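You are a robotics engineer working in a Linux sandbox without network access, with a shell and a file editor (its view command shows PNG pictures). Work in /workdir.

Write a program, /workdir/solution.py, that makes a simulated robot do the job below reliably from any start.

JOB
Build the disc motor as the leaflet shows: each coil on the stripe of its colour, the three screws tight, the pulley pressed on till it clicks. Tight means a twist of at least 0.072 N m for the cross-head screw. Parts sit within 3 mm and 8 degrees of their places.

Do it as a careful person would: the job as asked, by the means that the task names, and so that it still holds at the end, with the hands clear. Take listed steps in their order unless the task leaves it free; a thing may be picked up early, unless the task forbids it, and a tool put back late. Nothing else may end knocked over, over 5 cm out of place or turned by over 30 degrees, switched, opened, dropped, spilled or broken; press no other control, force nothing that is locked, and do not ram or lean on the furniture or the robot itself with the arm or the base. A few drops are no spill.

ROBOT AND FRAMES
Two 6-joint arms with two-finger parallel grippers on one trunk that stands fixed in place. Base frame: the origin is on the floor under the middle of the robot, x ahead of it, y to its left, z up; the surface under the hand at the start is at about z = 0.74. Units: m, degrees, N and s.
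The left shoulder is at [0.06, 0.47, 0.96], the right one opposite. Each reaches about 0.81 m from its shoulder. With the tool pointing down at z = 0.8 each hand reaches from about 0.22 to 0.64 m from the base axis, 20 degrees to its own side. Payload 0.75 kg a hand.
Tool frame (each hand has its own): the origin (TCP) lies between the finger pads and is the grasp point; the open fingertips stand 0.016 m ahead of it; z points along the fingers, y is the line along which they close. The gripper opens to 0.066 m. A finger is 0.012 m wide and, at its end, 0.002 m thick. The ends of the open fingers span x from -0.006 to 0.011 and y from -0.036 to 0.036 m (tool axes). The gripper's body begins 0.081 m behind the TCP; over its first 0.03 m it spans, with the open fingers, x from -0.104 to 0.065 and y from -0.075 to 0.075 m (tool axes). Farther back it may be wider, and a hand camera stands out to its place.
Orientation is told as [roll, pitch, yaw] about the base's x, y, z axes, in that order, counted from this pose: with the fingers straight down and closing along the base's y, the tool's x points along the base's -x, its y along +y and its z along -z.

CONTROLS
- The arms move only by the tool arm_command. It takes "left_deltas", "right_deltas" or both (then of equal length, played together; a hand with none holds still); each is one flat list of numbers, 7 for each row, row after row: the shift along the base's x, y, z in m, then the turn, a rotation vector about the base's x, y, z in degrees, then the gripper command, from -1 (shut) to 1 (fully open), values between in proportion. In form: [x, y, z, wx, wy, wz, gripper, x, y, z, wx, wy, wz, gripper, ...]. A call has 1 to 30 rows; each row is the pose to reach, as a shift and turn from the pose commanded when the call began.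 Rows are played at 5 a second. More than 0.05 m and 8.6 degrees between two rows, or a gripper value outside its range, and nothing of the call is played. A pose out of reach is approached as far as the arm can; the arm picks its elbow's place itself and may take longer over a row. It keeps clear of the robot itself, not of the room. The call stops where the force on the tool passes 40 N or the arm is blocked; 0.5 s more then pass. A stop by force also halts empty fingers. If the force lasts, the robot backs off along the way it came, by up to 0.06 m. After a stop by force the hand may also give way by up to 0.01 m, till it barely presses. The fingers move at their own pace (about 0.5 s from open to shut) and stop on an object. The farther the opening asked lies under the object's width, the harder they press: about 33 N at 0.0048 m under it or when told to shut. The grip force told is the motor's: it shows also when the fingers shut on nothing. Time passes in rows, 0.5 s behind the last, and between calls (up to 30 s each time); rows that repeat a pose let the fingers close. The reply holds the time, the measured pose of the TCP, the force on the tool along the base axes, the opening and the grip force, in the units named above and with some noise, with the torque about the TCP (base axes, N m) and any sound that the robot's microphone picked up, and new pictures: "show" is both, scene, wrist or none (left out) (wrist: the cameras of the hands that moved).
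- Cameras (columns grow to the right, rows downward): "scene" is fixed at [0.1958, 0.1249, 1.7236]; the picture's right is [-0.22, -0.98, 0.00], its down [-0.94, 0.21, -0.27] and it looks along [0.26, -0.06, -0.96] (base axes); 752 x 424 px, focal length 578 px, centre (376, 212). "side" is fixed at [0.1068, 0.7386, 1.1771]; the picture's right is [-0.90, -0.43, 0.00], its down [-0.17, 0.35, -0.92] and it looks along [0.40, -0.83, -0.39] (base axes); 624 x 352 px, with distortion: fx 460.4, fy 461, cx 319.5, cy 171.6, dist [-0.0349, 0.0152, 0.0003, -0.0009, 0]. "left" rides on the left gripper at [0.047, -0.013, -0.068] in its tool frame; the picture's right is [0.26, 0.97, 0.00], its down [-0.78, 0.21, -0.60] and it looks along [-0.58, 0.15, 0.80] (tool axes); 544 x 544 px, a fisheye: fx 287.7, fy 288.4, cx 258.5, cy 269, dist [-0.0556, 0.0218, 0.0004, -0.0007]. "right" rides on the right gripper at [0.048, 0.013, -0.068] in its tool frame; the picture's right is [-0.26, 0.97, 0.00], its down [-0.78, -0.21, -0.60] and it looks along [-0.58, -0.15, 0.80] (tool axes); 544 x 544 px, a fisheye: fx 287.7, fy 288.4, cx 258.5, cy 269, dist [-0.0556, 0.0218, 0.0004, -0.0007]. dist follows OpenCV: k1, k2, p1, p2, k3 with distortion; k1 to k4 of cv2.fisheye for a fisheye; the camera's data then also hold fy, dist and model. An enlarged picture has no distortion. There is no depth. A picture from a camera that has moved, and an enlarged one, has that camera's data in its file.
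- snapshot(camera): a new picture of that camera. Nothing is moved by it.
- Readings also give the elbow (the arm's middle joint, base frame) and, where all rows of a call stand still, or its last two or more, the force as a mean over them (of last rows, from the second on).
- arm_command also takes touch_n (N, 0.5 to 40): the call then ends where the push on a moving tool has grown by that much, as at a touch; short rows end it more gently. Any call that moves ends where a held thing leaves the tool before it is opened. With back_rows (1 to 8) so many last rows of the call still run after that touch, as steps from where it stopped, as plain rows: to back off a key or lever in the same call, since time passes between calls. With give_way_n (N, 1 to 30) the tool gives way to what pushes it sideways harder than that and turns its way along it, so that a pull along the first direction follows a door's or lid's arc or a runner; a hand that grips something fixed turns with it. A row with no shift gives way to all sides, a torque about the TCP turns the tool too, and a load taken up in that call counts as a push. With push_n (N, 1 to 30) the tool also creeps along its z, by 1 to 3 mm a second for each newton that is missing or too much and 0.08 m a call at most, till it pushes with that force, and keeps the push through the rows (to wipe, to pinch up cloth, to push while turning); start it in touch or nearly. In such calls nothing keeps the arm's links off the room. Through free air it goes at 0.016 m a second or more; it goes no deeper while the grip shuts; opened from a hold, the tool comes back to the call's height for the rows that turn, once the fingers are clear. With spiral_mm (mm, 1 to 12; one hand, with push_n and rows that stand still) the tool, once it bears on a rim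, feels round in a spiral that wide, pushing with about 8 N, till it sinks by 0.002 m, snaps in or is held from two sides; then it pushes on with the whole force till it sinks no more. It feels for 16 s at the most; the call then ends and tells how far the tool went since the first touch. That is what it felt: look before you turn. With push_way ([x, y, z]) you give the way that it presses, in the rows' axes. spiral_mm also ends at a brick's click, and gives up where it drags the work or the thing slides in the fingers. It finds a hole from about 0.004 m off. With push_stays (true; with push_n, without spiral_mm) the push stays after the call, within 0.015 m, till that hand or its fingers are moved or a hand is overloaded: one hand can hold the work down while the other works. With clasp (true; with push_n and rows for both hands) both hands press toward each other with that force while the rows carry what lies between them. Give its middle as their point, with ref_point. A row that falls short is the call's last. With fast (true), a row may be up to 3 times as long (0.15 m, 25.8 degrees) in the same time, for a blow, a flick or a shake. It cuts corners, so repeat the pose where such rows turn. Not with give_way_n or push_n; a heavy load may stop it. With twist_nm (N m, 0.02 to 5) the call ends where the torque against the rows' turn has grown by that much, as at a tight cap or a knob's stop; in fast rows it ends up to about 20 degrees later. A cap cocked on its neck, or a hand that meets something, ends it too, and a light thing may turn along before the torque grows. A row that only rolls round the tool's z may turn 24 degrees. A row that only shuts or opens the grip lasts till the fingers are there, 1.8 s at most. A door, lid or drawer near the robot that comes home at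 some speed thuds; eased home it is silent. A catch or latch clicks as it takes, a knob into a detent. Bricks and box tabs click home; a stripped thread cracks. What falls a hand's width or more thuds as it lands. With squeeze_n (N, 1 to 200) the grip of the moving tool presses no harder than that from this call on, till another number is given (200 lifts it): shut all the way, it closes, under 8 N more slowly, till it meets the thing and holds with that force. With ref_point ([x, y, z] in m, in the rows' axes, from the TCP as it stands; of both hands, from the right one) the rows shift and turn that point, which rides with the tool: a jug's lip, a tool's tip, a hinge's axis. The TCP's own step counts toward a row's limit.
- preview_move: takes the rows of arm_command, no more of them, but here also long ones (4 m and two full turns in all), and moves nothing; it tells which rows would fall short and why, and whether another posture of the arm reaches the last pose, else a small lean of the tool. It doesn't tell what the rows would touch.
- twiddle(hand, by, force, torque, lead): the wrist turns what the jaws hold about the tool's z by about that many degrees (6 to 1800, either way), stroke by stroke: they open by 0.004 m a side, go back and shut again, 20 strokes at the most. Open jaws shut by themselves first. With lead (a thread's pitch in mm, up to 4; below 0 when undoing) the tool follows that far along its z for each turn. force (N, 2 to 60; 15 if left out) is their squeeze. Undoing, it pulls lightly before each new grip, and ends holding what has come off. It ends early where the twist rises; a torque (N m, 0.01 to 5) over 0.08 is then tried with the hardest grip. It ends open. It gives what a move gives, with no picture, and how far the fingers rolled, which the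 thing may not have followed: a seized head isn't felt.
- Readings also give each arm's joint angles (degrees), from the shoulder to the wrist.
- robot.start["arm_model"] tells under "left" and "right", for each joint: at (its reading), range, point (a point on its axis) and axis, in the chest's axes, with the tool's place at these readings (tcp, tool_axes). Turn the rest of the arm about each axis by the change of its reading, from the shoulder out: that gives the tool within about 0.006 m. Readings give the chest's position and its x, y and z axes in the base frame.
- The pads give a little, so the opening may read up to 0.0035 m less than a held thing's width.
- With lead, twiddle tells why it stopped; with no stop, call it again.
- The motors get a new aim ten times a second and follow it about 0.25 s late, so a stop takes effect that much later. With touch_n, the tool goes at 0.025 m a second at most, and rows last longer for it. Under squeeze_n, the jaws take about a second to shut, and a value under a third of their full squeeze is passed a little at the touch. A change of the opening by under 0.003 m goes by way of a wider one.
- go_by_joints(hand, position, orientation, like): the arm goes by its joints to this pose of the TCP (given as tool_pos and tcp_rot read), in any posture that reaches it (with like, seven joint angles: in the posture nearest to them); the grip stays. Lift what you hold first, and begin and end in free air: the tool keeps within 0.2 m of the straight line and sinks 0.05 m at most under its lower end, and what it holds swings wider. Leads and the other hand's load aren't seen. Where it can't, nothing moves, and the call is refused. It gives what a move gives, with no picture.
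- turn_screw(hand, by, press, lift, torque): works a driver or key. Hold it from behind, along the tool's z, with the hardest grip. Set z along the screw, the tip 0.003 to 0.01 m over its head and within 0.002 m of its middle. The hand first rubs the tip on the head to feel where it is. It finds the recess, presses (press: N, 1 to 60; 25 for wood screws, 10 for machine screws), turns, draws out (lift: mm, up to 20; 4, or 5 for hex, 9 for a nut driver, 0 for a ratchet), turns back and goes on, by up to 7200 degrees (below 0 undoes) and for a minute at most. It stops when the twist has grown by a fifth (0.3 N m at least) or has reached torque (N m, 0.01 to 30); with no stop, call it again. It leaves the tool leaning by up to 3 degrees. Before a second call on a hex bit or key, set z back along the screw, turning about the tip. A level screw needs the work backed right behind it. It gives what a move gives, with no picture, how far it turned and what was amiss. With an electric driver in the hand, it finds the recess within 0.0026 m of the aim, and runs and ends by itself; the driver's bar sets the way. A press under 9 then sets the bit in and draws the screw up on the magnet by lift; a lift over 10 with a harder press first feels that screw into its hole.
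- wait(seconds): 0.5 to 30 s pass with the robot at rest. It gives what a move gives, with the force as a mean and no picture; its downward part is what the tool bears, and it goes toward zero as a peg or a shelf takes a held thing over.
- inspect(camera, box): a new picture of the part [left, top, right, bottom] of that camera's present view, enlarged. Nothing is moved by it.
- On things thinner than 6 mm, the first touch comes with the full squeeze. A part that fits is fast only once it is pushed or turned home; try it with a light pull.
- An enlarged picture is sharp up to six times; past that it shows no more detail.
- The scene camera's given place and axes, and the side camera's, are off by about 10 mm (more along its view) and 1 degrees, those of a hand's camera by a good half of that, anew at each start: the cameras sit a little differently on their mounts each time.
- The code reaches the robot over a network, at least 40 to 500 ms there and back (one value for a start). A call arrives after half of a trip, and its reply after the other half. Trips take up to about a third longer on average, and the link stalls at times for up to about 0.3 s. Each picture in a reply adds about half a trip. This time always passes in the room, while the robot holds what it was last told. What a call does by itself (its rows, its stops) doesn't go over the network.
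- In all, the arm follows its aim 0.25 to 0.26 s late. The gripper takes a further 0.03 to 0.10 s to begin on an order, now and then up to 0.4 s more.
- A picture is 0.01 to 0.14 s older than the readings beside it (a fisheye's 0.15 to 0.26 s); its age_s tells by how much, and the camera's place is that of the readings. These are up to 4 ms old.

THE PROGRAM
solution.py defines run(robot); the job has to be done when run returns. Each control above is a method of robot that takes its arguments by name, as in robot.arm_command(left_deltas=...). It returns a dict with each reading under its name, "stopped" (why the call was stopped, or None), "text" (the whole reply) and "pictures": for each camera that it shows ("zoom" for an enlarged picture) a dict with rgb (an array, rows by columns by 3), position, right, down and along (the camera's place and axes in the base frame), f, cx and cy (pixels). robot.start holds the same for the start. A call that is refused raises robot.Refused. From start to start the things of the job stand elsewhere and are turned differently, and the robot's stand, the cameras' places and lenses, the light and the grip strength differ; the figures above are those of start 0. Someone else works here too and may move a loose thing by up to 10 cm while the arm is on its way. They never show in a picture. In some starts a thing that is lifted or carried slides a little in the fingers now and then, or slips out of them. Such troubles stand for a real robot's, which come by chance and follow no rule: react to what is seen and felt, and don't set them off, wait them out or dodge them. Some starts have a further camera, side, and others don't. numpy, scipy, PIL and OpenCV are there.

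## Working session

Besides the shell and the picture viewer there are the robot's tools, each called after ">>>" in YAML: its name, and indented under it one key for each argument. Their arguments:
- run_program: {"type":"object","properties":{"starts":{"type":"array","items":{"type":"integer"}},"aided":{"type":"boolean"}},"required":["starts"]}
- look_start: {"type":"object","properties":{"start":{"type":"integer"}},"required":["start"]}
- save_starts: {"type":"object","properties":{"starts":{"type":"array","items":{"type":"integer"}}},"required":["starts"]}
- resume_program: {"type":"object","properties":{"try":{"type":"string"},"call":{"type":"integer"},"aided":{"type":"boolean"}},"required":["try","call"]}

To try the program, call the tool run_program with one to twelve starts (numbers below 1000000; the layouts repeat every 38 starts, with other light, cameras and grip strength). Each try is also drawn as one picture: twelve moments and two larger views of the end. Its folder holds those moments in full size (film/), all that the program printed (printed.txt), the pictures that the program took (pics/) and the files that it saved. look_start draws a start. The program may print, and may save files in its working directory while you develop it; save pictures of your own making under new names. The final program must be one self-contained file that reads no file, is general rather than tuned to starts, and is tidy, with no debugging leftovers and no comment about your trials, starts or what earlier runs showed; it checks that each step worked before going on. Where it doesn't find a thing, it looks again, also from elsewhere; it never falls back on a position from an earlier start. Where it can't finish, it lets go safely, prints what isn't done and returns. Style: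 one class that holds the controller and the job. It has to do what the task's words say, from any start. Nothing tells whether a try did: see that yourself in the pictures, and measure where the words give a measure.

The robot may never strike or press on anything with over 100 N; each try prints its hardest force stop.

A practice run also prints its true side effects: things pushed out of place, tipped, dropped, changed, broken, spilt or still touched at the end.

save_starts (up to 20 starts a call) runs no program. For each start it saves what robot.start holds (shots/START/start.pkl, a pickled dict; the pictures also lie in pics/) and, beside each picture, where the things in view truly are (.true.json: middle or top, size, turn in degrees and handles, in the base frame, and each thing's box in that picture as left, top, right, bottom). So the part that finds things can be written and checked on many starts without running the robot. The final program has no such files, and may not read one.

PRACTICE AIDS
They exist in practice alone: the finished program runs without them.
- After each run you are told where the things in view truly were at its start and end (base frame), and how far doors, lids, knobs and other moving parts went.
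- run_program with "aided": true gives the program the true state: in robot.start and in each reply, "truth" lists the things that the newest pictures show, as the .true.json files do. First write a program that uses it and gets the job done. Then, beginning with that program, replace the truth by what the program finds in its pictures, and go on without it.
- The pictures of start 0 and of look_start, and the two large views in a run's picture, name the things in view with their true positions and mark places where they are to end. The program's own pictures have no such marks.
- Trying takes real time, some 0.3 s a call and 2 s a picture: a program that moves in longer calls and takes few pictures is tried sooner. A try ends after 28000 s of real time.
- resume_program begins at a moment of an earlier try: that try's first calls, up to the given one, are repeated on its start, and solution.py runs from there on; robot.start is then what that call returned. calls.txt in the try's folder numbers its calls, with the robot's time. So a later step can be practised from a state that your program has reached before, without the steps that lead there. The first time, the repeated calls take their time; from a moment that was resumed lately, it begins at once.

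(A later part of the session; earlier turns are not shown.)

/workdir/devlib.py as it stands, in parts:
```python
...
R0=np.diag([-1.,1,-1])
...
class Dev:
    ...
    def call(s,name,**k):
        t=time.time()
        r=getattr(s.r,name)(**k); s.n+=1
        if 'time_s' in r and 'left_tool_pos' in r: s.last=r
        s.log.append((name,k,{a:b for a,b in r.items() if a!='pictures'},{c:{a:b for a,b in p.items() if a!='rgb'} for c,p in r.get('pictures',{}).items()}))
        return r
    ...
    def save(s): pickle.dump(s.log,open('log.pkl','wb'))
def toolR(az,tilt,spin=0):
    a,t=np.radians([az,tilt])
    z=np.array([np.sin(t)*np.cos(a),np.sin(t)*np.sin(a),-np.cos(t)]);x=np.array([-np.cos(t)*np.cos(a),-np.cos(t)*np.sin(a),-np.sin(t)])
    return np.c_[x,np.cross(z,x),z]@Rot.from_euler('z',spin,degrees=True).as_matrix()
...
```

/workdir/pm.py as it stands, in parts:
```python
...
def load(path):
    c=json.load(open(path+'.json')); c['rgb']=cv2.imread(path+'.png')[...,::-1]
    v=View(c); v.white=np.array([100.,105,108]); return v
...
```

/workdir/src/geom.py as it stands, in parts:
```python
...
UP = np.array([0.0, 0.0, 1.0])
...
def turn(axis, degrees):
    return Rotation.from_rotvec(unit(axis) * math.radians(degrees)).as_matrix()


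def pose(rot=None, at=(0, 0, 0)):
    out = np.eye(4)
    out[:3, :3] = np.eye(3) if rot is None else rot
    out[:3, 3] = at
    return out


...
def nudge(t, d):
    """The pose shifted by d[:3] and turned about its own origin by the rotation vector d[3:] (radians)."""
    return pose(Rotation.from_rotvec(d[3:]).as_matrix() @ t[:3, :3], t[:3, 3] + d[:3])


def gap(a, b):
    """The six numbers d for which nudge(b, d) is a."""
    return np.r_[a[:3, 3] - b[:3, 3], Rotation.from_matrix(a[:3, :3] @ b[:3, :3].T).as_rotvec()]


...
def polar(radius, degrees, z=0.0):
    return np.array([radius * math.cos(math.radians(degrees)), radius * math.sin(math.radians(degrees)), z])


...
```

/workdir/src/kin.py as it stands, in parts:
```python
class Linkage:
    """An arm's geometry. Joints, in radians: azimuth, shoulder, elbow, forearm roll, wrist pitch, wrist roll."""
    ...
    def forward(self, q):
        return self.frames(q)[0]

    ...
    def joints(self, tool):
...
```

```bash
cd /workdir && cat > an8.py <<'E'
import pickle,numpy as np,cv2
im=np.full((8*170,6*260,3),255,'u1'); row=0
for s in '39':
    for A in pickle.load(open(f'runs/007_start{s}/stairs.pkl','rb')):
        for j in range(6):
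            sc=np.abs(A[:40,j]).max(); o=np.array([j*260+130,row*170+85])
            P=(o+np.c_[A[:,j]/sc*60,-A[:,6+j]/sc*45]).astype(int)
            cv2.line(im,tuple(o-(120,0)),tuple(o+(120,0)),(200,200,200)); cv2.line(im,tuple(o+(-100,75)),tuple(o+(100,-75)),(200,200,200))
            cv2.polylines(im,[P[:40]],False,(200,0,0),1,cv2.LINE_AA)
            for p in P[:40]: cv2.circle(im,tuple(p),2,(200,0,0),-1)
            for p in P[40:]: cv2.circle(im,tuple(p),3,(0,0,220),-1)
        row+=1
        print(s,np.round(np.abs(A[39,:6]-A[39,6:]-A[23,:6]+A[23,6:])/2,2),np.round((A[39,:6]-A[39,6:]+A[23,:6]-A[23,6:])/2,2),'big',np.round(np.abs(A[42,:6]-A[42,6:]-A[41,:6]+A[41,6:])/2,2))
cv2.imwrite('v/a.png',im)
E
python3 an8.py
```

```text
3 [0.19 0.92 0.28 0.01 0.   0.21] [ 0.01 -1.13 -0.62 -0.1  -0.    0.08] big [0.09 1.06 0.67 0.15 0.42 0.1 ]
3 [0.09 0.66 0.31 0.11 0.05 0.02] [-0.   -0.95 -0.39 -0.05  0.04  0.02] big [0.06 0.94 0.77 0.17 0.53 0.03]
3 [0.1  1.09 0.4  0.2  0.19 0.01] [ 0.01 -1.45 -0.31  0.05 -0.2  -0.01] big [0.06 0.92 0.38 0.25 0.15 0.03]
3 [0.25 0.96 0.45 0.05 0.09 0.43] [ 0.05 -1.3  -0.36 -0.16 -0.04  0.09] big [0.15 0.88 0.52 0.14 0.18 0.15]
9 [0.09 0.94 0.45 0.28 0.21 0.  ] [-0.01 -1.18 -0.66 -0.06  0.14  0.2 ] big [0.13 0.76 0.17 0.04 0.07 0.16]
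9 [0.12 0.83 0.49 0.29 0.31 0.03] [ 0.01 -0.95 -0.34  0.01 -0.16  0.1 ] big [0.01 0.75 0.65 0.18 0.3  0.02]
9 [0.16 0.95 0.24 0.01 0.01 0.29] [ 0.06 -1.32 -0.45 -0.23 -0.06  0.21] big [0.23 1.11 0.76 0.02 0.42 0.28]
9 [0.13 1.09 0.75 0.06 0.36 0.23] [ 0.04 -1.28 -0.42  0.05 -0.09  0.08] big [0.09 1.07 0.73 0.13 0.37 0.3 ]
```

View /workdir/v/a.png

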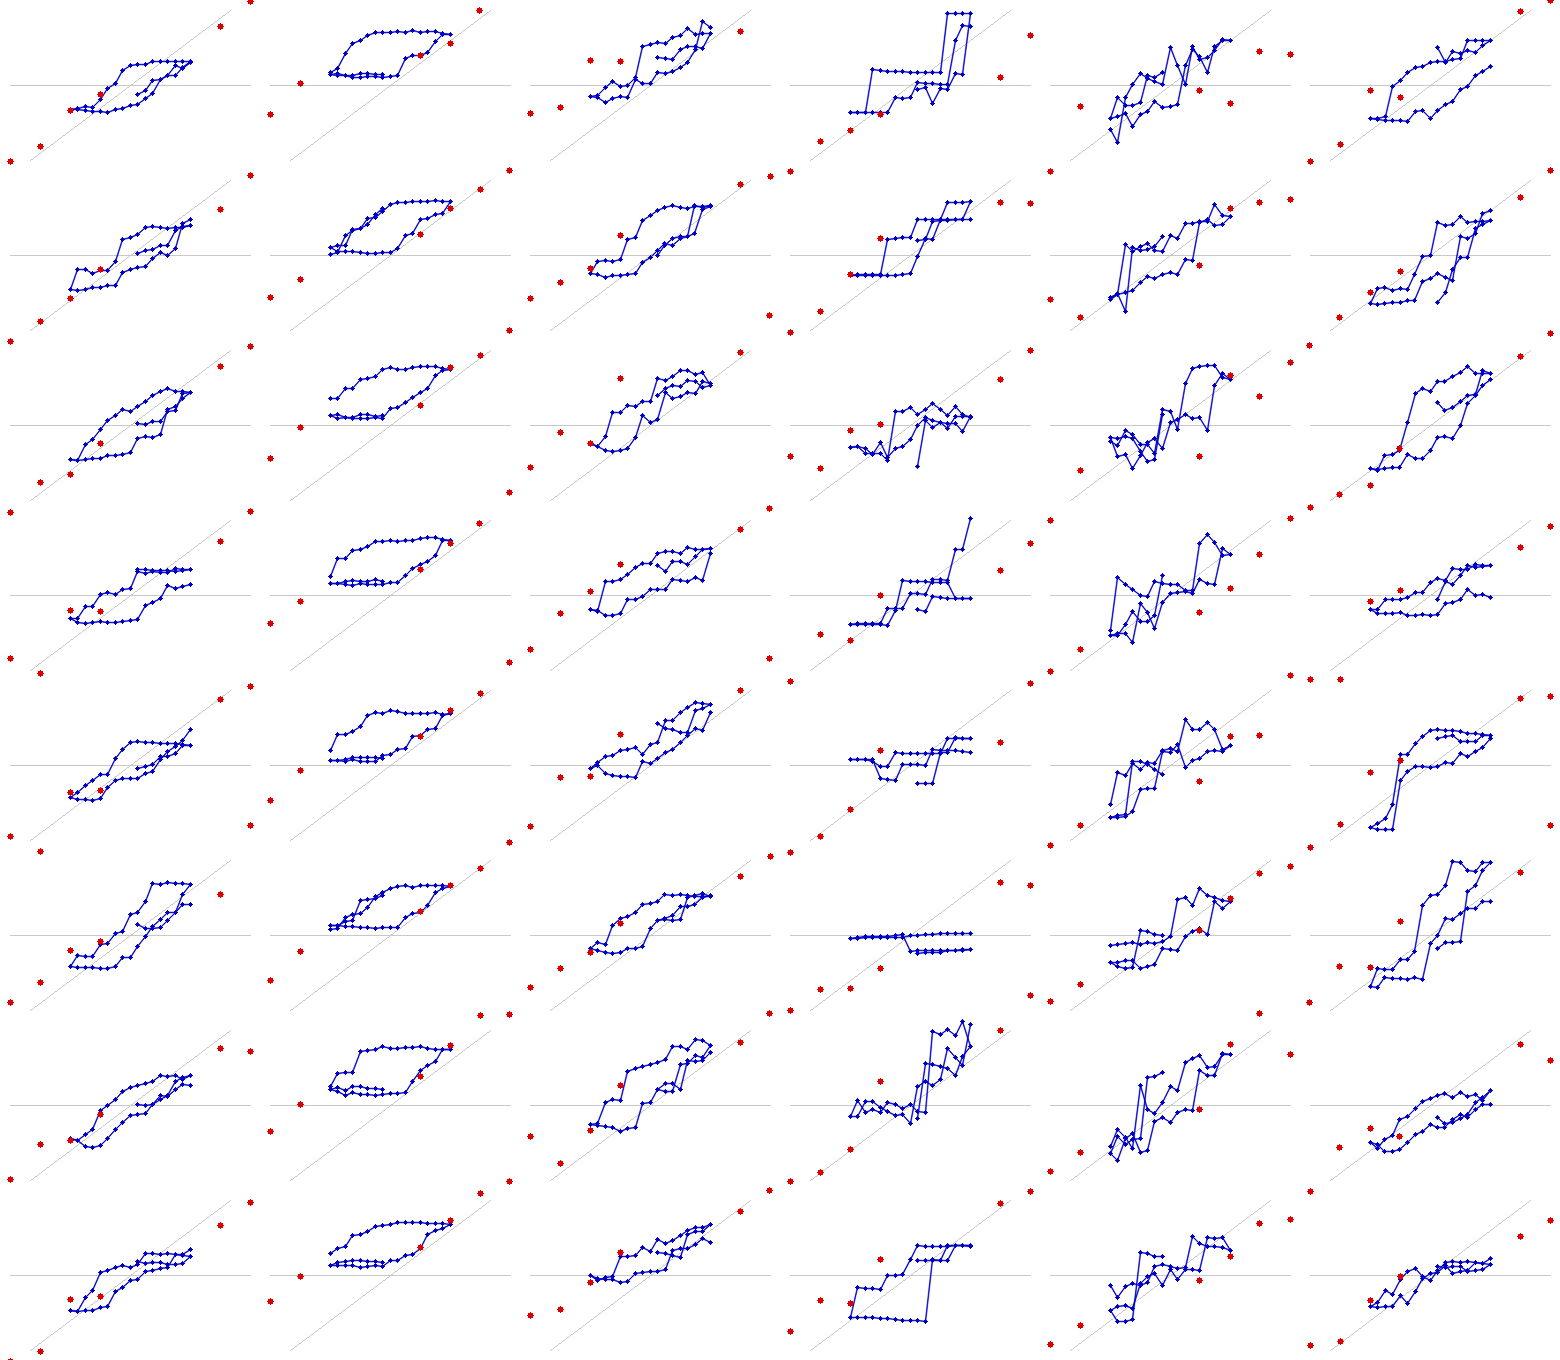

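```bash
cd /workdir && python3 - <<'E'
import pickle,numpy as np
np.set_printoptions(precision=2,suppress=True,linewidth=200,floatmode='fixed',sign=' ')
A=pickle.load(open('runs/007_start3/stairs.pkl','rb'))[0]
L=pickle.load(open('runs/007_start3/log.pkl','rb'))
p0=np.array(L[0][2]['right_tool_pos'])
for a,l in list(zip(A,L[1:]))[:40]:
    r=l[2]; print(r['time_s'],a[[0,1,2,4]],a[6:],r['right_joint angles'],(np.array(r['right_tool_pos'])-p0)*1000,np.round(r['right_wrist_force']).astype(int))
E
```

```text
2.4 [ 0.05 -0.20  0.15 -0.07] [-0.09  0.39  0.75 -0.03  0.16  0.42] [29.9, 42.6, 0.0, 56.8, -0.1, 77.0, 0.3] [ 0.80  1.00  1.10] [-14  -8  -1]
3.2 [ 0.10 -0.40  0.30 -0.15] [-0.05  0.38  0.72 -0.02  0.11  0.25] [30.0, 42.6, 0.0, 56.7, -0.1, 76.9, 0.3] [ 0.90  1.50  1.40] [ 0  0  2]
4.1 [ 0.15 -0.60  0.45 -0.22] [ 0.04  0.40  0.68 -0.13  0.12  0.37] [30.0, 42.6, 0.0, 56.7, -0.1, 76.9, 0.3] [ 0.70  2.00  1.40] [-4 -3  0]
5.0 [ 0.20 -0.80  0.60 -0.30] [ 0.05  0.39  0.95 -0.02 -0.24  0.35] [30.0, 42.6, 0.0, 57.0, 0.0, 76.6, 0.3] [ 0.60  2.40  0.10] [ 12   6   1]
5.9 [ 0.25 -1.00  0.75 -0.38] [ 0.08  0.35  1.02 -0.03 -0.27  0.39] [30.1, 42.6, 0.0, 57.0, 0.0, 76.5, 0.3] [ 0.30  2.60  0.10] [ 10   6   1]
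6.8 [ 0.30 -1.20  0.90 -0.45] [ 0.08  0.34  1.03  0.08 -0.28  0.37] [30.1, 42.6, 0.0, 57.0, 0.0, 76.5, 0.3] [ 0.10  2.90  0.10] [ 8  5 -1]
7.8 [ 0.35 -1.40  1.05 -0.53] [ 0.16  0.39  0.97  0.07 -0.17  0.44] [30.2, 42.6, 0.0, 57.0, 0.0, 76.6, 0.4] [-0.40  3.40 -0.10] [ 4  3 -3]
8.7 [ 0.40 -1.60  1.20 -0.60] [ 0.21  0.36  1.38  0.47 -0.45  0.49] [30.2, 42.6, 0.0, 57.4, 0.5, 76.3, 0.4] [-2.00  4.60 -1.90] [ 16  11   0]
9.6 [ 0.35 -1.40  1.05 -0.53] [ 0.21  0.35  1.36  0.47 -0.42  0.49] [30.2, 42.6, 0.0, 57.4, 0.5, 76.3, 0.4] [-2.00  4.60 -1.70] [ 6  2 -2]
10.4 [ 0.30 -1.20  0.90 -0.45] [ 0.21  0.34  1.34  0.47 -0.39  0.49] [30.2, 42.6, 0.0, 57.4, 0.4, 76.3, 0.4] [-2.00  4.60 -1.50] [ 7  4  0]
11.3 [ 0.25 -1.00  0.75 -0.38] [ 0.21  0.25  1.49  0.47 -0.55  0.49] [30.2, 42.5, 0.0, 57.4, 0.4, 76.3, 0.4] [-2.00  4.60 -1.40] [ 9  5  0]
12.2 [ 0.20 -0.80  0.60 -0.30] [ 0.21  0.27  1.32  0.08 -0.39  0.29] [30.2, 42.5, 0.0, 57.3, 0.1, 76.4, 0.2] [-1.20  3.60 -0.70] [-10  -6  -2]
13.1 [ 0.15 -0.60  0.45 -0.22] [ 0.21  0.29  1.27  0.08 -0.36  0.29] [30.2, 42.5, 0.0, 57.3, 0.1, 76.4, 0.2] [-1.10  3.60 -0.60] [ 1  1  1]
14.0 [ 0.10 -0.40  0.30 -0.15] [ 0.18  0.31  1.10  0.08 -0.22  0.26] [30.2, 42.5, 0.0, 57.1, 0.1, 76.5, 0.2] [-0.80  3.50  0.00] [-12  -7  -1]
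14.9 [ 0.05 -0.20  0.15 -0.07] [ 0.18  0.27  1.13  0.08 -0.30  0.26] [30.2, 42.5, 0.0, 57.1, 0.1, 76.6, 0.2] [-0.60  3.60  0.30] [-9 -4  0]
15.8 [ 0.00  0.00  0.00  0.00] [ 0.17  0.29  1.09  0.08 -0.28  0.25] [30.2, 42.5, 0.0, 57.1, 0.1, 76.6, 0.2] [-0.50  3.60  0.30] [-7 -3  1]
16.7 [-0.05  0.20 -0.15  0.07] [ 0.13  0.32  1.04  0.09 -0.26  0.21] [30.1, 42.6, 0.0, 57.0, 0.1, 76.6, 0.2] [-0.20  3.30  0.30] [-12  -6   1]
17.5 [-0.10  0.40 -0.30  0.15] [ 0.02  0.94  0.19  0.09  0.27  0.20] [30.0, 43.2, 0.0, 56.1, 0.1, 77.2, 0.1] [ 1.30  2.90 -1.30] [-12  -7   1]
18.4 [-0.15  0.60 -0.45  0.22] [-0.03  1.04 -0.02  0.09  0.47  0.14] [29.9, 43.2, 0.0, 56.1, 0.1, 77.2, 0.0] [ 1.60  2.50 -1.20] [-7 -5  2]
19.3 [-0.20  0.80 -0.60  0.30] [-0.13  1.06 -0.04  0.10  0.38  0.05] [29.9, 43.3, 0.0, 56.1, 0.1, 77.1, 0.0] [ 2.40  1.90 -1.20] [-5 -2  3]
20.2 [-0.25  1.00 -0.75  0.38] [-0.20  1.15  0.08  0.10  0.17 -0.02] [29.8, 43.4, 0.0, 56.1, 0.1, 77.0, -0.1] [ 2.80  1.40 -2.70] [-6 -3  3]
21.3 [-0.30  1.20 -0.90  0.45] [-0.19  1.55 -0.06 -0.18  0.51 -0.35] [29.8, 43.8, 0.0, 55.9, -0.2, 77.3, -0.4] [ 2.30  0.10 -5.90] [-16  -9  -2]
22.2 [-0.35  1.40 -1.05  0.53] [-0.21  1.78 -0.27 -0.18  0.59 -0.37] [29.8, 44.1, 0.0, 55.7, -0.2, 77.4, -0.4] [ 2.70  0.10 -7.00] [-14  -7   0]
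23.1 [-0.40  1.60 -1.20  0.60] [-0.21  1.81 -0.31 -0.18  0.60 -0.37] [29.8, 44.1, 0.0, 55.7, -0.2, 77.4, -0.4] [ 2.80  0.10 -7.10] [-10  -5   2]
24.0 [-0.35  1.40 -1.05  0.53] [-0.22  1.83 -0.34 -0.18  0.60 -0.38] [29.8, 44.1, 0.0, 55.6, -0.2, 77.4, -0.4] [ 2.90  0.10 -7.20] [-12  -7   0]
24.9 [-0.30  1.20 -0.90  0.45] [-0.23  1.91 -0.47 -0.18  0.46 -0.39] [29.8, 44.1, 0.0, 55.6, -0.2, 77.2, -0.4] [ 3.80  0.50 -7.20] [ 5  3  3]
25.7 [-0.25  1.00 -0.75  0.38] [-0.23  1.89 -0.36 -0.18  0.37 -0.39] [29.8, 44.1, 0.0, 55.7, -0.2, 77.1, -0.4] [ 3.70  0.40 -7.60] [ 9  4  2]
26.6 [-0.20  0.80 -0.60  0.30] [-0.24  1.86 -0.29 -0.18  0.34 -0.40] [29.8, 44.1, 0.0, 55.7, -0.2, 77.1, -0.4] [ 3.60  0.30 -7.60] [-2 -1 -1]
27.5 [-0.15  0.60 -0.45  0.22] [-0.24  1.93 -0.34 -0.18  0.51 -0.40] [29.8, 44.1, 0.0, 55.7, -0.2, 77.3, -0.4] [ 3.20  0.00 -8.10] [ 6  4  0]
28.4 [-0.10  0.40 -0.30  0.15] [-0.22  1.86  0.14 -0.09  0.00 -0.30] [29.8, 44.1, 0.0, 56.1, -0.1, 76.8, -0.4] [ 2.70  0.40 -9.90] [ 7  4 -1]
29.3 [-0.05  0.20 -0.15  0.07] [-0.21  1.90  0.04 -0.09  0.26 -0.29] [29.8, 44.1, 0.0, 56.1, -0.1, 77.0, -0.4] [ 2.20  0.20 -9.80] [ 2  0 -3]
30.2 [ 0.00  0.00  0.00  0.00] [-0.19  1.85  0.04 -0.08  0.50 -0.37] [29.8, 44.1, 0.0, 56.1, -0.1, 77.2, -0.4] [ 1.40  0.00 -9.40] [-4 -2 -4]
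31.1 [ 0.05 -0.20  0.15 -0.07] [-0.18  1.87  0.32  0.01  0.00 -0.28] [29.8, 44.1, 0.0, 56.4, 0.0, 76.8, -0.4] [  1.60   0.60 -11.00] [15  9 -1]
32.0 [ 0.10 -0.40  0.30 -0.15] [-0.12  1.86  0.30  0.01  0.05 -0.22] [29.9, 44.0, 0.0, 56.4, 0.0, 76.8, -0.3] [  1.30   1.10 -10.70] [ 8  5 -3]
32.9 [ 0.15 -0.60  0.45 -0.22] [-0.08  1.76  0.35  0.01  0.08 -0.18] [29.9, 44.0, 0.0, 56.4, 0.0, 76.9, -0.2] [  0.90   1.30 -10.10] [18 10 -3]
33.7 [ 0.20 -0.80  0.60 -0.30] [ 0.05  1.59  0.46  0.00  0.15 -0.05] [30.0, 43.8, 0.0, 56.5, 0.0, 76.9, -0.1] [-0.10  2.10 -9.00] [20 11 -1]
34.6 [ 0.25 -1.00  0.75 -0.38] [ 0.09  1.48  0.61  0.00  0.01 -0.01] [30.1, 43.8, 0.0, 56.5, 0.0, 76.9, -0.1] [-0.30  2.40 -8.70] [11  7 -4]
35.5 [ 0.30 -1.20  0.90 -0.45] [ 0.17  1.11  0.95  0.30 -0.16  0.10] [30.2, 43.3, 0.0, 57.0, 0.3, 76.5, 0.0] [-1.60  3.80 -6.90] [19 11 -2]
36.4 [ 0.35 -1.40  1.05 -0.53] [ 0.14  0.58  1.69  0.40 -0.77  0.15] [30.2, 42.9, 0.0, 57.6, 0.4, 76.1, 0.1] [-2.00  3.60 -5.60] [19 11 -2]
37.3 [ 0.40 -1.60  1.20 -0.60] [ 0.20  0.45  1.54  0.39 -0.59  0.21] [30.2, 42.7, 0.0, 57.6, 0.4, 76.1, 0.1] [-2.10  4.20 -3.60] [19 11 -2]
```

```bash
cd /workdir && cat > e5.py <<'E'
def rd(r,h): return pose(Rotation.from_euler('xyz',r[h+'_tcp_rot'],degrees=True).as_matrix()@R0,np.array(r[h+'_tool_pos'])*1000)
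def run(robot):
    np.set_printoptions(precision=2,suppress=True,linewidth=170)
    d=Dev(robot); st=robot.start; out=[]; h='right'
    K=Linkage(st['arm_model'][h],np.array(st['chest position'])*1000)
    T=pose(toolR(30,8,0),K.shoulder*[1,1,0]+polar(570,30,880))
    r=d.call('go_by_joints',hand=h,position=list(T[:3,3]/1000),orientation=list(Rotation.from_matrix(T[:3,:3]@R0).as_euler('xyz',degrees=True)))
    q0=K.joints(T); C=[T]
    def go(qs):
        rows=[]
        for q in qs:
            g=gap(K.forward(q),C[0]); rows+=[*(g[:3]/1000),*np.degrees(g[3:]),1]
        C[0]=K.forward(qs[-1])
        r=d.call('arm_command',**{h+'_deltas':[float(x) for x in rows]})
        return np.r_[np.degrees(qs[-1]-q0),np.degrees(K.joints(rd(r,h))-q0),rd(r,h)[:3,3]-T[:3,3],np.delete(r[h+'_joint angles'],2),r[h+'_wrist_force']]
    b=np.radians([.2,1.1,.6,.25,.35,.25])
    def degauss(): return go([q0+b*a*(-1)**i for i,a in enumerate(np.linspace(1.6,.6,6)) for _ in range(2)]+[q0,q0])
    out.append([go([q0]) for _ in range(8)])
    for j in range(5):
        rec=[degauss()]
        for k in list(range(1,15))+list(range(13,-15,-1)):
            rec.append(go([q0+np.eye(6)[j]*b*k/5]))
        out.append(rec)
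    out.append([degauss() for _ in range(6)])
    pickle.dump(out,open('stairs.pkl','wb')); d.save()
E
cat src/geom.py src/kin.py devlib.py e5.py > solution.py
```

```text
(no output)
```

>>> run_program:
  starts: [3,9]

```text
start 3: the program crashed; ended at 91 s after 96 calls; force stops 0; side effects: none; picture: runs/008_start3/film.png
truly, at the start (base frame, m): red coil middle [0.597, 0.196, 0.749], turned -149.0 degrees; yellow coil middle [0.442, 0.071, 0.758], turned 94.0 degrees; blue coil middle [0.411, -0.278, 0.758], turned -10.0 degrees; red coil middle [0.301, -0.122, 0.755], turned 136.0 degrees; yellow coil middle [0.584, -0.157, 0.758], turned -8.0 degrees; blue coil middle [0.542, 0.175, 0.755], turned 141.0 degrees; ball bearing middle [0.415, -0.005, 0.761], turned -90.0 degrees; ball bearing middle [0.355, -0.005, 0.761], turned -90.0 degrees; black magnet rotor middle [0.347, 0.091, 0.791], turned -87.0 degrees; brass spacer sleeve middle [0.361, -0.146, 0.755], turned 0.0 degrees; three-armed end plate middle [0.521, -0.31, 0.768], turned -90.0 degrees; cross-head screw middle [0.406, -0.214, 0.759], turned 7.0 degrees; cross-head screw middle [0.313, 0.003, 0.759], turned -49.0 degrees; cross-head screw middle [0.422, -0.36, 0.759], turned 79.0 degrees; orange pulley middle [0.301, -0.29, 0.754], turned -178.0 degrees; stubby screwdriver middle [0.365, -0.358, 0.797], turned -84.0 degrees
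truly, at the end (base frame, m): red coil middle [0.597, 0.196, 0.749], turned -149.0 degrees; yellow coil middle [0.442, 0.071, 0.758], turned 94.0 degrees; blue coil middle [0.411, -0.278, 0.758], turned -10.0 degrees; red coil middle [0.301, -0.122, 0.755], turned 136.0 degrees; yellow coil middle [0.584, -0.157, 0.758], turned -8.0 degrees; blue coil middle [0.542, 0.175, 0.755], turned 141.0 degrees; ball bearing middle [0.415, -0.005, 0.761], turned -90.0 degrees; ball bearing middle [0.355, -0.005, 0.761], turned -90.0 degrees; black magnet rotor middle [0.347, 0.091, 0.791], turned -87.0 degrees; brass spacer sleeve middle [0.361, -0.146, 0.755], turned 0.0 degrees; three-armed end plate middle [0.521, -0.31, 0.768], turned -90.0 degrees; cross-head screw middle [0.406, -0.214, 0.759], turned 7.0 degrees; cross-head screw middle [0.313, 0.003, 0.759], turned -49.0 degrees; cross-head screw middle [0.422, -0.36, 0.759], turned 79.0 degrees; orange pulley middle [0.301, -0.29, 0.754], turned -178.0 degrees; motor base middle [0.471, -0.12, 0.78], turned -90.0 degrees
Traceback (most recent call last):
  File "solution.py", line 353, in run
    rec=[degauss()]
         ~~~~~~~^^
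  File "solution.py", line 350, in degauss
    def degauss(): return go([q0+b*a*(-1)**i for i,a in enumerate(np.linspace(1.6,.6,6)) for _ in range(2)]+[q0,q0])
                          ~~^^^^^^^^^^^^^^^^^^^^^^^^^^^^^^^^^^^^^^^^^^^^^^^^^^^^^^^^^^^^^^^^^^^^^^^^^^^^^^^^^^^^^^^^
  File "solution.py", line 347, in go
    r=d.call('arm_command',**{h+'_deltas':[float(x) for x in rows]})
  File "solution.py", line 284, in call
    r=getattr(s.r,name)(**k); s.n+=1
Refused: row 1 steps farther than a row can; nothing moved

start 9: the program crashed; ended at 98 s after 96 calls; force stops 0; side effects: none; picture: runs/008_start9/film.png
truly, at the start (base frame, m): red coil middle [0.531, 0.204, 0.758], turned 58.0 degrees; yellow coil middle [0.559, 0.151, 0.758], turned -51.0 degrees; blue coil middle [0.652, 0.293, 0.749], turned 95.0 degrees; red coil middle [0.3, 0.146, 0.754], turned 99.0 degrees; yellow coil middle [0.563, 0.295, 0.758], turned 107.0 degrees; blue coil middle [0.301, 0.048, 0.755], turned 0.0 degrees; ball bearing middle [0.415, 0.145, 0.761], turned -90.0 degrees; ball bearing middle [0.355, 0.145, 0.761], turned -90.0 degrees; black magnet rotor middle [0.378, 0.267, 0.791], turned -46.0 degrees; brass spacer sleeve middle [0.325, -0.155, 0.755], turned 174.0 degrees; three-armed end plate middle [0.521, -0.16, 0.768], turned -90.0 degrees; cross-head screw middle [0.438, -0.211, 0.759], turned 103.0 degrees; cross-head screw middle [0.311, 0.001, 0.759], turned -62.0 degrees; cross-head screw middle [0.446, -0.25, 0.759], turned 52.0 degrees; orange pulley middle [0.425, -0.1, 0.757], turned -13.0 degrees; stubby screwdriver middle [0.365, -0.208, 0.797], turned -84.0 degrees
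truly, at the end (base frame, m): red coil middle [0.531, 0.204, 0.758], turned 58.0 degrees; yellow coil middle [0.559, 0.151, 0.758], turned -51.0 degrees; blue coil middle [0.652, 0.293, 0.749], turned 95.0 degrees; red coil middle [0.3, 0.146, 0.754], turned 99.0 degrees; yellow coil middle [0.563, 0.295, 0.758], turned 107.0 degrees; blue coil middle [0.301, 0.048, 0.755], turned 0.0 degrees; ball bearing middle [0.415, 0.145, 0.761], turned -90.0 degrees; ball bearing middle [0.355, 0.145, 0.761], turned -90.0 degrees; black magnet rotor middle [0.378, 0.267, 0.791], turned -46.0 degrees; brass spacer sleeve middle [0.325, -0.155, 0.755], turned 174.0 degrees; three-armed end plate middle [0.521, -0.16, 0.768], turned -90.0 degrees; cross-head screw middle [0.438, -0.211, 0.759], turned 103.0 degrees; cross-head screw middle [0.311, 0.001, 0.759], turned -62.0 degrees; cross-head screw middle [0.446, -0.25, 0.759], turned 52.0 degrees; orange pulley middle [0.425, -0.1, 0.757], turned -13.0 degrees; stubby screwdriver middle [0.365, -0.208, 0.797], turned -84.0 degrees
Traceback (most recent call last):
  File "solution.py", line 353, in run
    rec=[degauss()]
         ~~~~~~~^^
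  File "solution.py", line 350, in degauss
    def degauss(): return go([q0+b*a*(-1)**i for i,a in enumerate(np.linspace(1.6,.6,6)) for _ in range(2)]+[q0,q0])
                          ~~^^^^^^^^^^^^^^^^^^^^^^^^^^^^^^^^^^^^^^^^^^^^^^^^^^^^^^^^^^^^^^^^^^^^^^^^^^^^^^^^^^^^^^^^
  File "solution.py", line 347, in go
    r=d.call('arm_command',**{h+'_deltas':[float(x) for x in rows]})
  File "solution.py", line 284, in call
    r=getattr(s.r,name)(**k); s.n+=1
Refused: row 1 steps farther than a row can; nothing moved
```

```bash
cd /workdir && cat > an8.py <<'E'
import pickle,numpy as np,cv2
np.set_printoptions(precision=2,suppress=True,linewidth=200,floatmode='fixed',sign=' ')
im=np.full((4*250,5*320,3),255,'u1'); row=0
cols=[(0,0,0),(200,0,0),(0,160,0),(200,0,200),(0,0,230),(0,180,220)]
for s in '39':
    O=pickle.load(open(f'runs/008_start{s}/stairs.pkl','rb'))
    print(np.array(O[0])[:,6:15]); print(np.array(O[-1])[:,6:15])
    for j in range(5):
        A=np.array(O[1+j]); sc=np.abs(A[:,j]).max(); o=np.array([j*320+160,row*500+125])
        P=(o+np.c_[A[:,j]/sc*140,-(A[:,6+j]-A[0,6+j])/sc*110]).astype(int)
        cv2.polylines(im,[P],False,(200,0,0),1,cv2.LINE_AA)
        for p in P: cv2.circle(im,tuple(p),2,(200,0,0),-1)
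        for i in range(6):
            P=(np.array([j*320+5,row*500+375])+np.c_[np.arange(len(A))*7,-(A[:,6+i]-A[0,6+i])*100/(3 if i==j else 1)]).astype(int)
            cv2.polylines(im,[P],False,cols[i],1,cv2.LINE_AA)
    row+=1
cv2.imwrite('v/a.png',im)
E
python3 an8.py
```

```text
Traceback (most recent call last):
  File "/workdir/an8.py", line 6, in <module>
    O=pickle.load(open(f'runs/008_start{s}/stairs.pkl','rb'))
                  ~~~~^^^^^^^^^^^^^^^^^^^^^^^^^^^^^^^^^^^^^^
FileNotFoundError: [Errno 2] No such file or directory: 'runs/008_start3/stairs.pkl'
```

View /workdir/v/a.png

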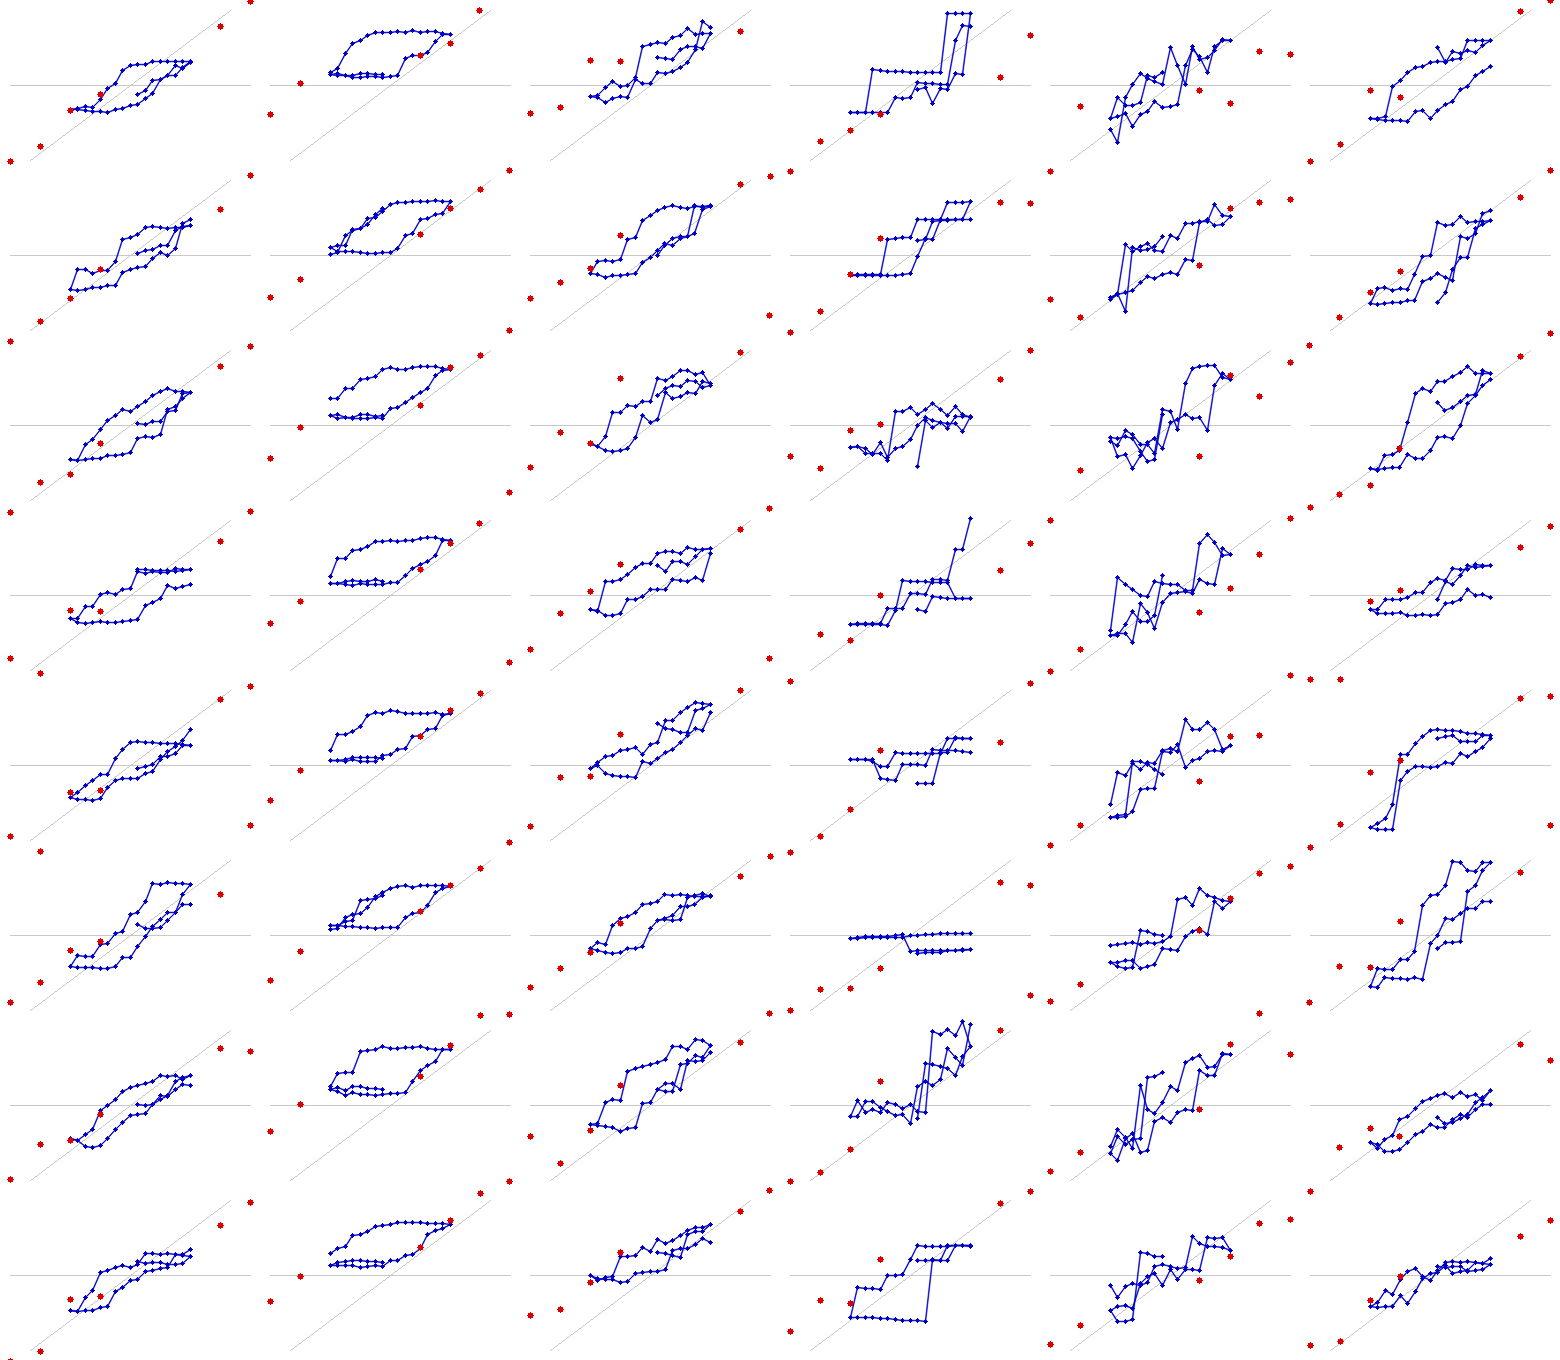

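```bash
cd /workdir && sed -i 's/def degauss(): return go(\[q0+b\*a\*(-1)\*\*i for i,a in enumerate(np.linspace(1.6,.6,6)) for _ in range(2)\]+\[q0,q0\])/def degauss(): return go([q0]+[q0+b*[1,1,-1,1,1,1]*a*(-1)**i for i,a in enumerate(np.linspace(1.5,.5,6)) for _ in range(2)]+[q0,q0])/' e5.py && grep -c "1,1,-1" e5.py && cat src/geom.py src/kin.py devlib.py e5.py > solution.py; sed -i "s/for s in '39'/for s in '3'/; s/runs\/008/runs\/009/; s/4\*250/2*250/" an8.py
```

```text
1
```

>>> run_program:
  starts: [3]

```text
start 3: the program ran to its end; ended at 238 s after 230 calls; force stops 0; side effects: none; picture: runs/009_start3/film.png
truly, at the start (base frame, m): red coil middle [0.597, 0.196, 0.749], turned -149.0 degrees; yellow coil middle [0.442, 0.071, 0.758], turned 94.0 degrees; blue coil middle [0.411, -0.278, 0.758], turned -10.0 degrees; red coil middle [0.301, -0.122, 0.755], turned 136.0 degrees; yellow coil middle [0.584, -0.157, 0.758], turned -8.0 degrees; blue coil middle [0.542, 0.175, 0.755], turned 141.0 degrees; ball bearing middle [0.415, -0.005, 0.761], turned -90.0 degrees; ball bearing middle [0.355, -0.005, 0.761], turned -90.0 degrees; black magnet rotor middle [0.347, 0.091, 0.791], turned -87.0 degrees; brass spacer sleeve middle [0.361, -0.146, 0.755], turned 0.0 degrees; three-armed end plate middle [0.521, -0.31, 0.768], turned -90.0 degrees; cross-head screw middle [0.406, -0.214, 0.759], turned 7.0 degrees; cross-head screw middle [0.313, 0.003, 0.759], turned -49.0 degrees; cross-head screw middle [0.422, -0.36, 0.759], turned 79.0 degrees; orange pulley middle [0.301, -0.29, 0.754], turned -178.0 degrees; stubby screwdriver middle [0.365, -0.358, 0.797], turned -84.0 degrees
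truly, at the end (base frame, m): red coil middle [0.597, 0.196, 0.749], turned -149.0 degrees; yellow coil middle [0.442, 0.071, 0.758], turned 94.0 degrees; blue coil middle [0.411, -0.278, 0.758], turned -10.0 degrees; red coil middle [0.301, -0.122, 0.755], turned 136.0 degrees; yellow coil middle [0.584, -0.157, 0.758], turned -8.0 degrees; blue coil middle [0.542, 0.175, 0.755], turned 141.0 degrees; ball bearing middle [0.415, -0.005, 0.761], turned -90.0 degrees; ball bearing middle [0.355, -0.005, 0.761], turned -90.0 degrees; black magnet rotor middle [0.347, 0.091, 0.791], turned -87.0 degrees; brass spacer sleeve middle [0.361, -0.146, 0.755], turned 0.0 degrees; three-armed end plate middle [0.521, -0.31, 0.768], turned -90.0 degrees; cross-head screw middle [0.406, -0.214, 0.759], turned 7.0 degrees; cross-head screw middle [0.313, 0.003, 0.759], turned -49.0 degrees; cross-head screw middle [0.422, -0.36, 0.759], turned 79.0 degrees; orange pulley middle [0.301, -0.29, 0.754], turned -178.0 degrees; motor base middle [0.471, -0.12, 0.78], turned -90.0 degrees
```

```bash
cd /workdir && python3 an8.py
```

```text
[[-0.17  0.51  0.62 -0.03  0.27  0.24 -3.03 -3.80 -8.60]
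 [-0.17  0.46  0.72 -0.02  0.12  0.13 -2.93 -3.70 -8.60]
 [-0.17  0.46  0.73 -0.02  0.11  0.13 -2.93 -3.70 -8.70]
 [-0.16  0.48  0.71 -0.02  0.12  0.14 -2.93 -3.60 -8.70]
 [-0.16  0.51  0.66 -0.02  0.13  0.15 -2.83 -3.50 -8.80]
 [-0.16  0.51  0.66 -0.02  0.13  0.15 -2.83 -3.50 -8.80]
 [-0.11  0.53  0.64 -0.13  0.13  0.23 -2.83 -3.40 -8.90]
 [-0.11  0.54  0.65 -0.13  0.11  0.23 -2.83 -3.40 -9.00]]
[[  0.05   1.61  -0.45   0.01   0.74  -0.05  -2.83  -1.00 -13.80]
 [  0.03   1.64  -0.43   0.10   0.79  -0.01  -3.13  -1.10 -14.20]
 [  0.09   1.62  -0.11   0.19   0.29   0.12  -3.33  -0.20 -15.60]
 [  0.03   1.58  -0.28   0.01   0.60  -0.07  -2.93  -1.30 -14.40]
 [ -0.02   1.84  -0.41   0.12   0.47  -0.16  -2.33  -1.10 -16.20]
 [ -0.02   1.70  -0.31   0.10   0.61   0.05  -2.93  -1.50 -15.40]]
```

View /workdir/v/a.png

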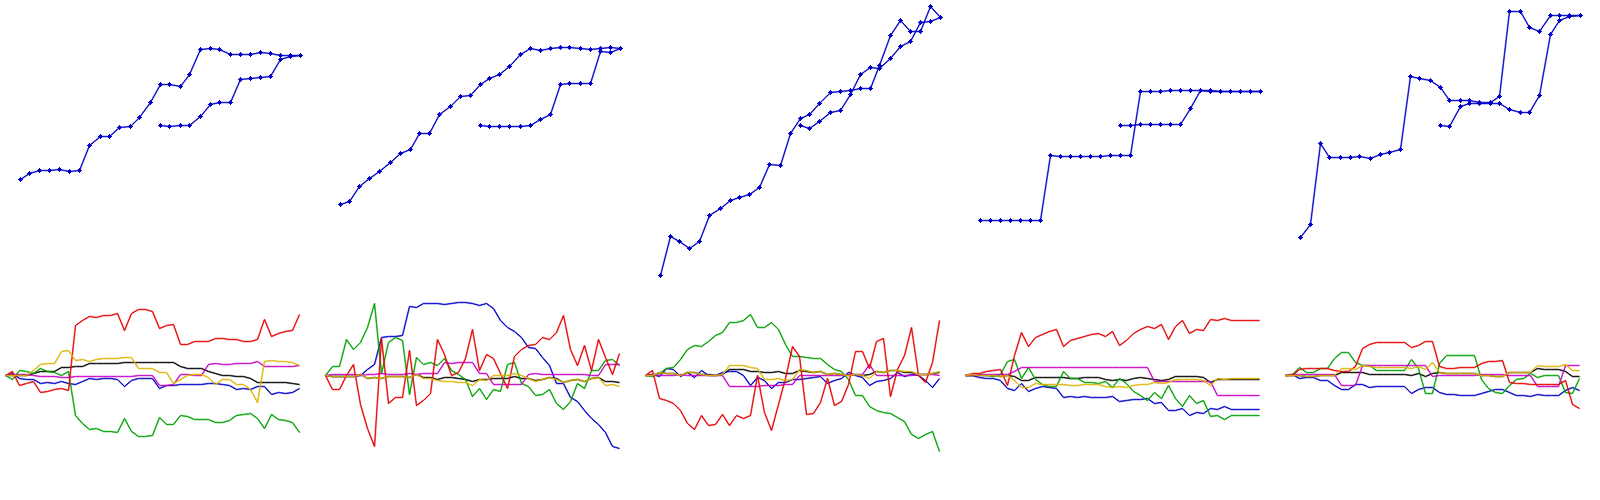

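```bash
cd /workdir && cat > an9.py <<'E'
from an1 import *
L=pickle.load(open('runs/009_start3/log.pkl','rb')); st=pickle.load(open('shots/3/start.pkl','rb'))
K=Linkage(st['arm_model']['right'],np.array(st['chest position'])*1000)
k=L[0][1]; C=pose(Rotation.from_euler('xyz',k['orientation'],degrees=True).as_matrix()@R0,np.array(k['position'])*1000); C0=C
Rz=turn(UP,30); rows=[]
for n,k,r,_ in L[1:]:
    d=np.array(k['right_deltas']).reshape(-1,7)[-1]; C=nudge(C,np.r_[d[:3]*1000,np.radians(d[3:6])])
    f=lambda g: np.r_[g[:3]@Rz,np.degrees(g[3:])@Rz]
    rows.append(np.r_[f(gap(C,C0)),f(gap(rd(r,'right'),C)),np.array(r['right_wrist_force'])@Rz])
A=np.array(rows); W=1600; im=np.full((900,W,3),255,'u1'); x=np.arange(len(A))*7
cols=[(0,0,220),(0,160,0),(220,0,0)]
for b,(off,sc,y0) in enumerate(((0,4,130),(6,20,300),(9,100,680),(12,3,820))):
    cv2.line(im,(0,y0),(W,y0),(180,180,180))
    for i in range(3): cv2.polylines(im,[np.c_[x,y0-A[:,off+i]*sc].astype(int)],False,cols[i],1,cv2.LINE_AA)
for k in range(-15,5): cv2.line(im,(0,300-k*20),(W,300-k*20),(235,235,235)) if k else 0
cv2.imwrite('v/a.png',im)
E
python3 an9.py
```

```text
(no output)
```

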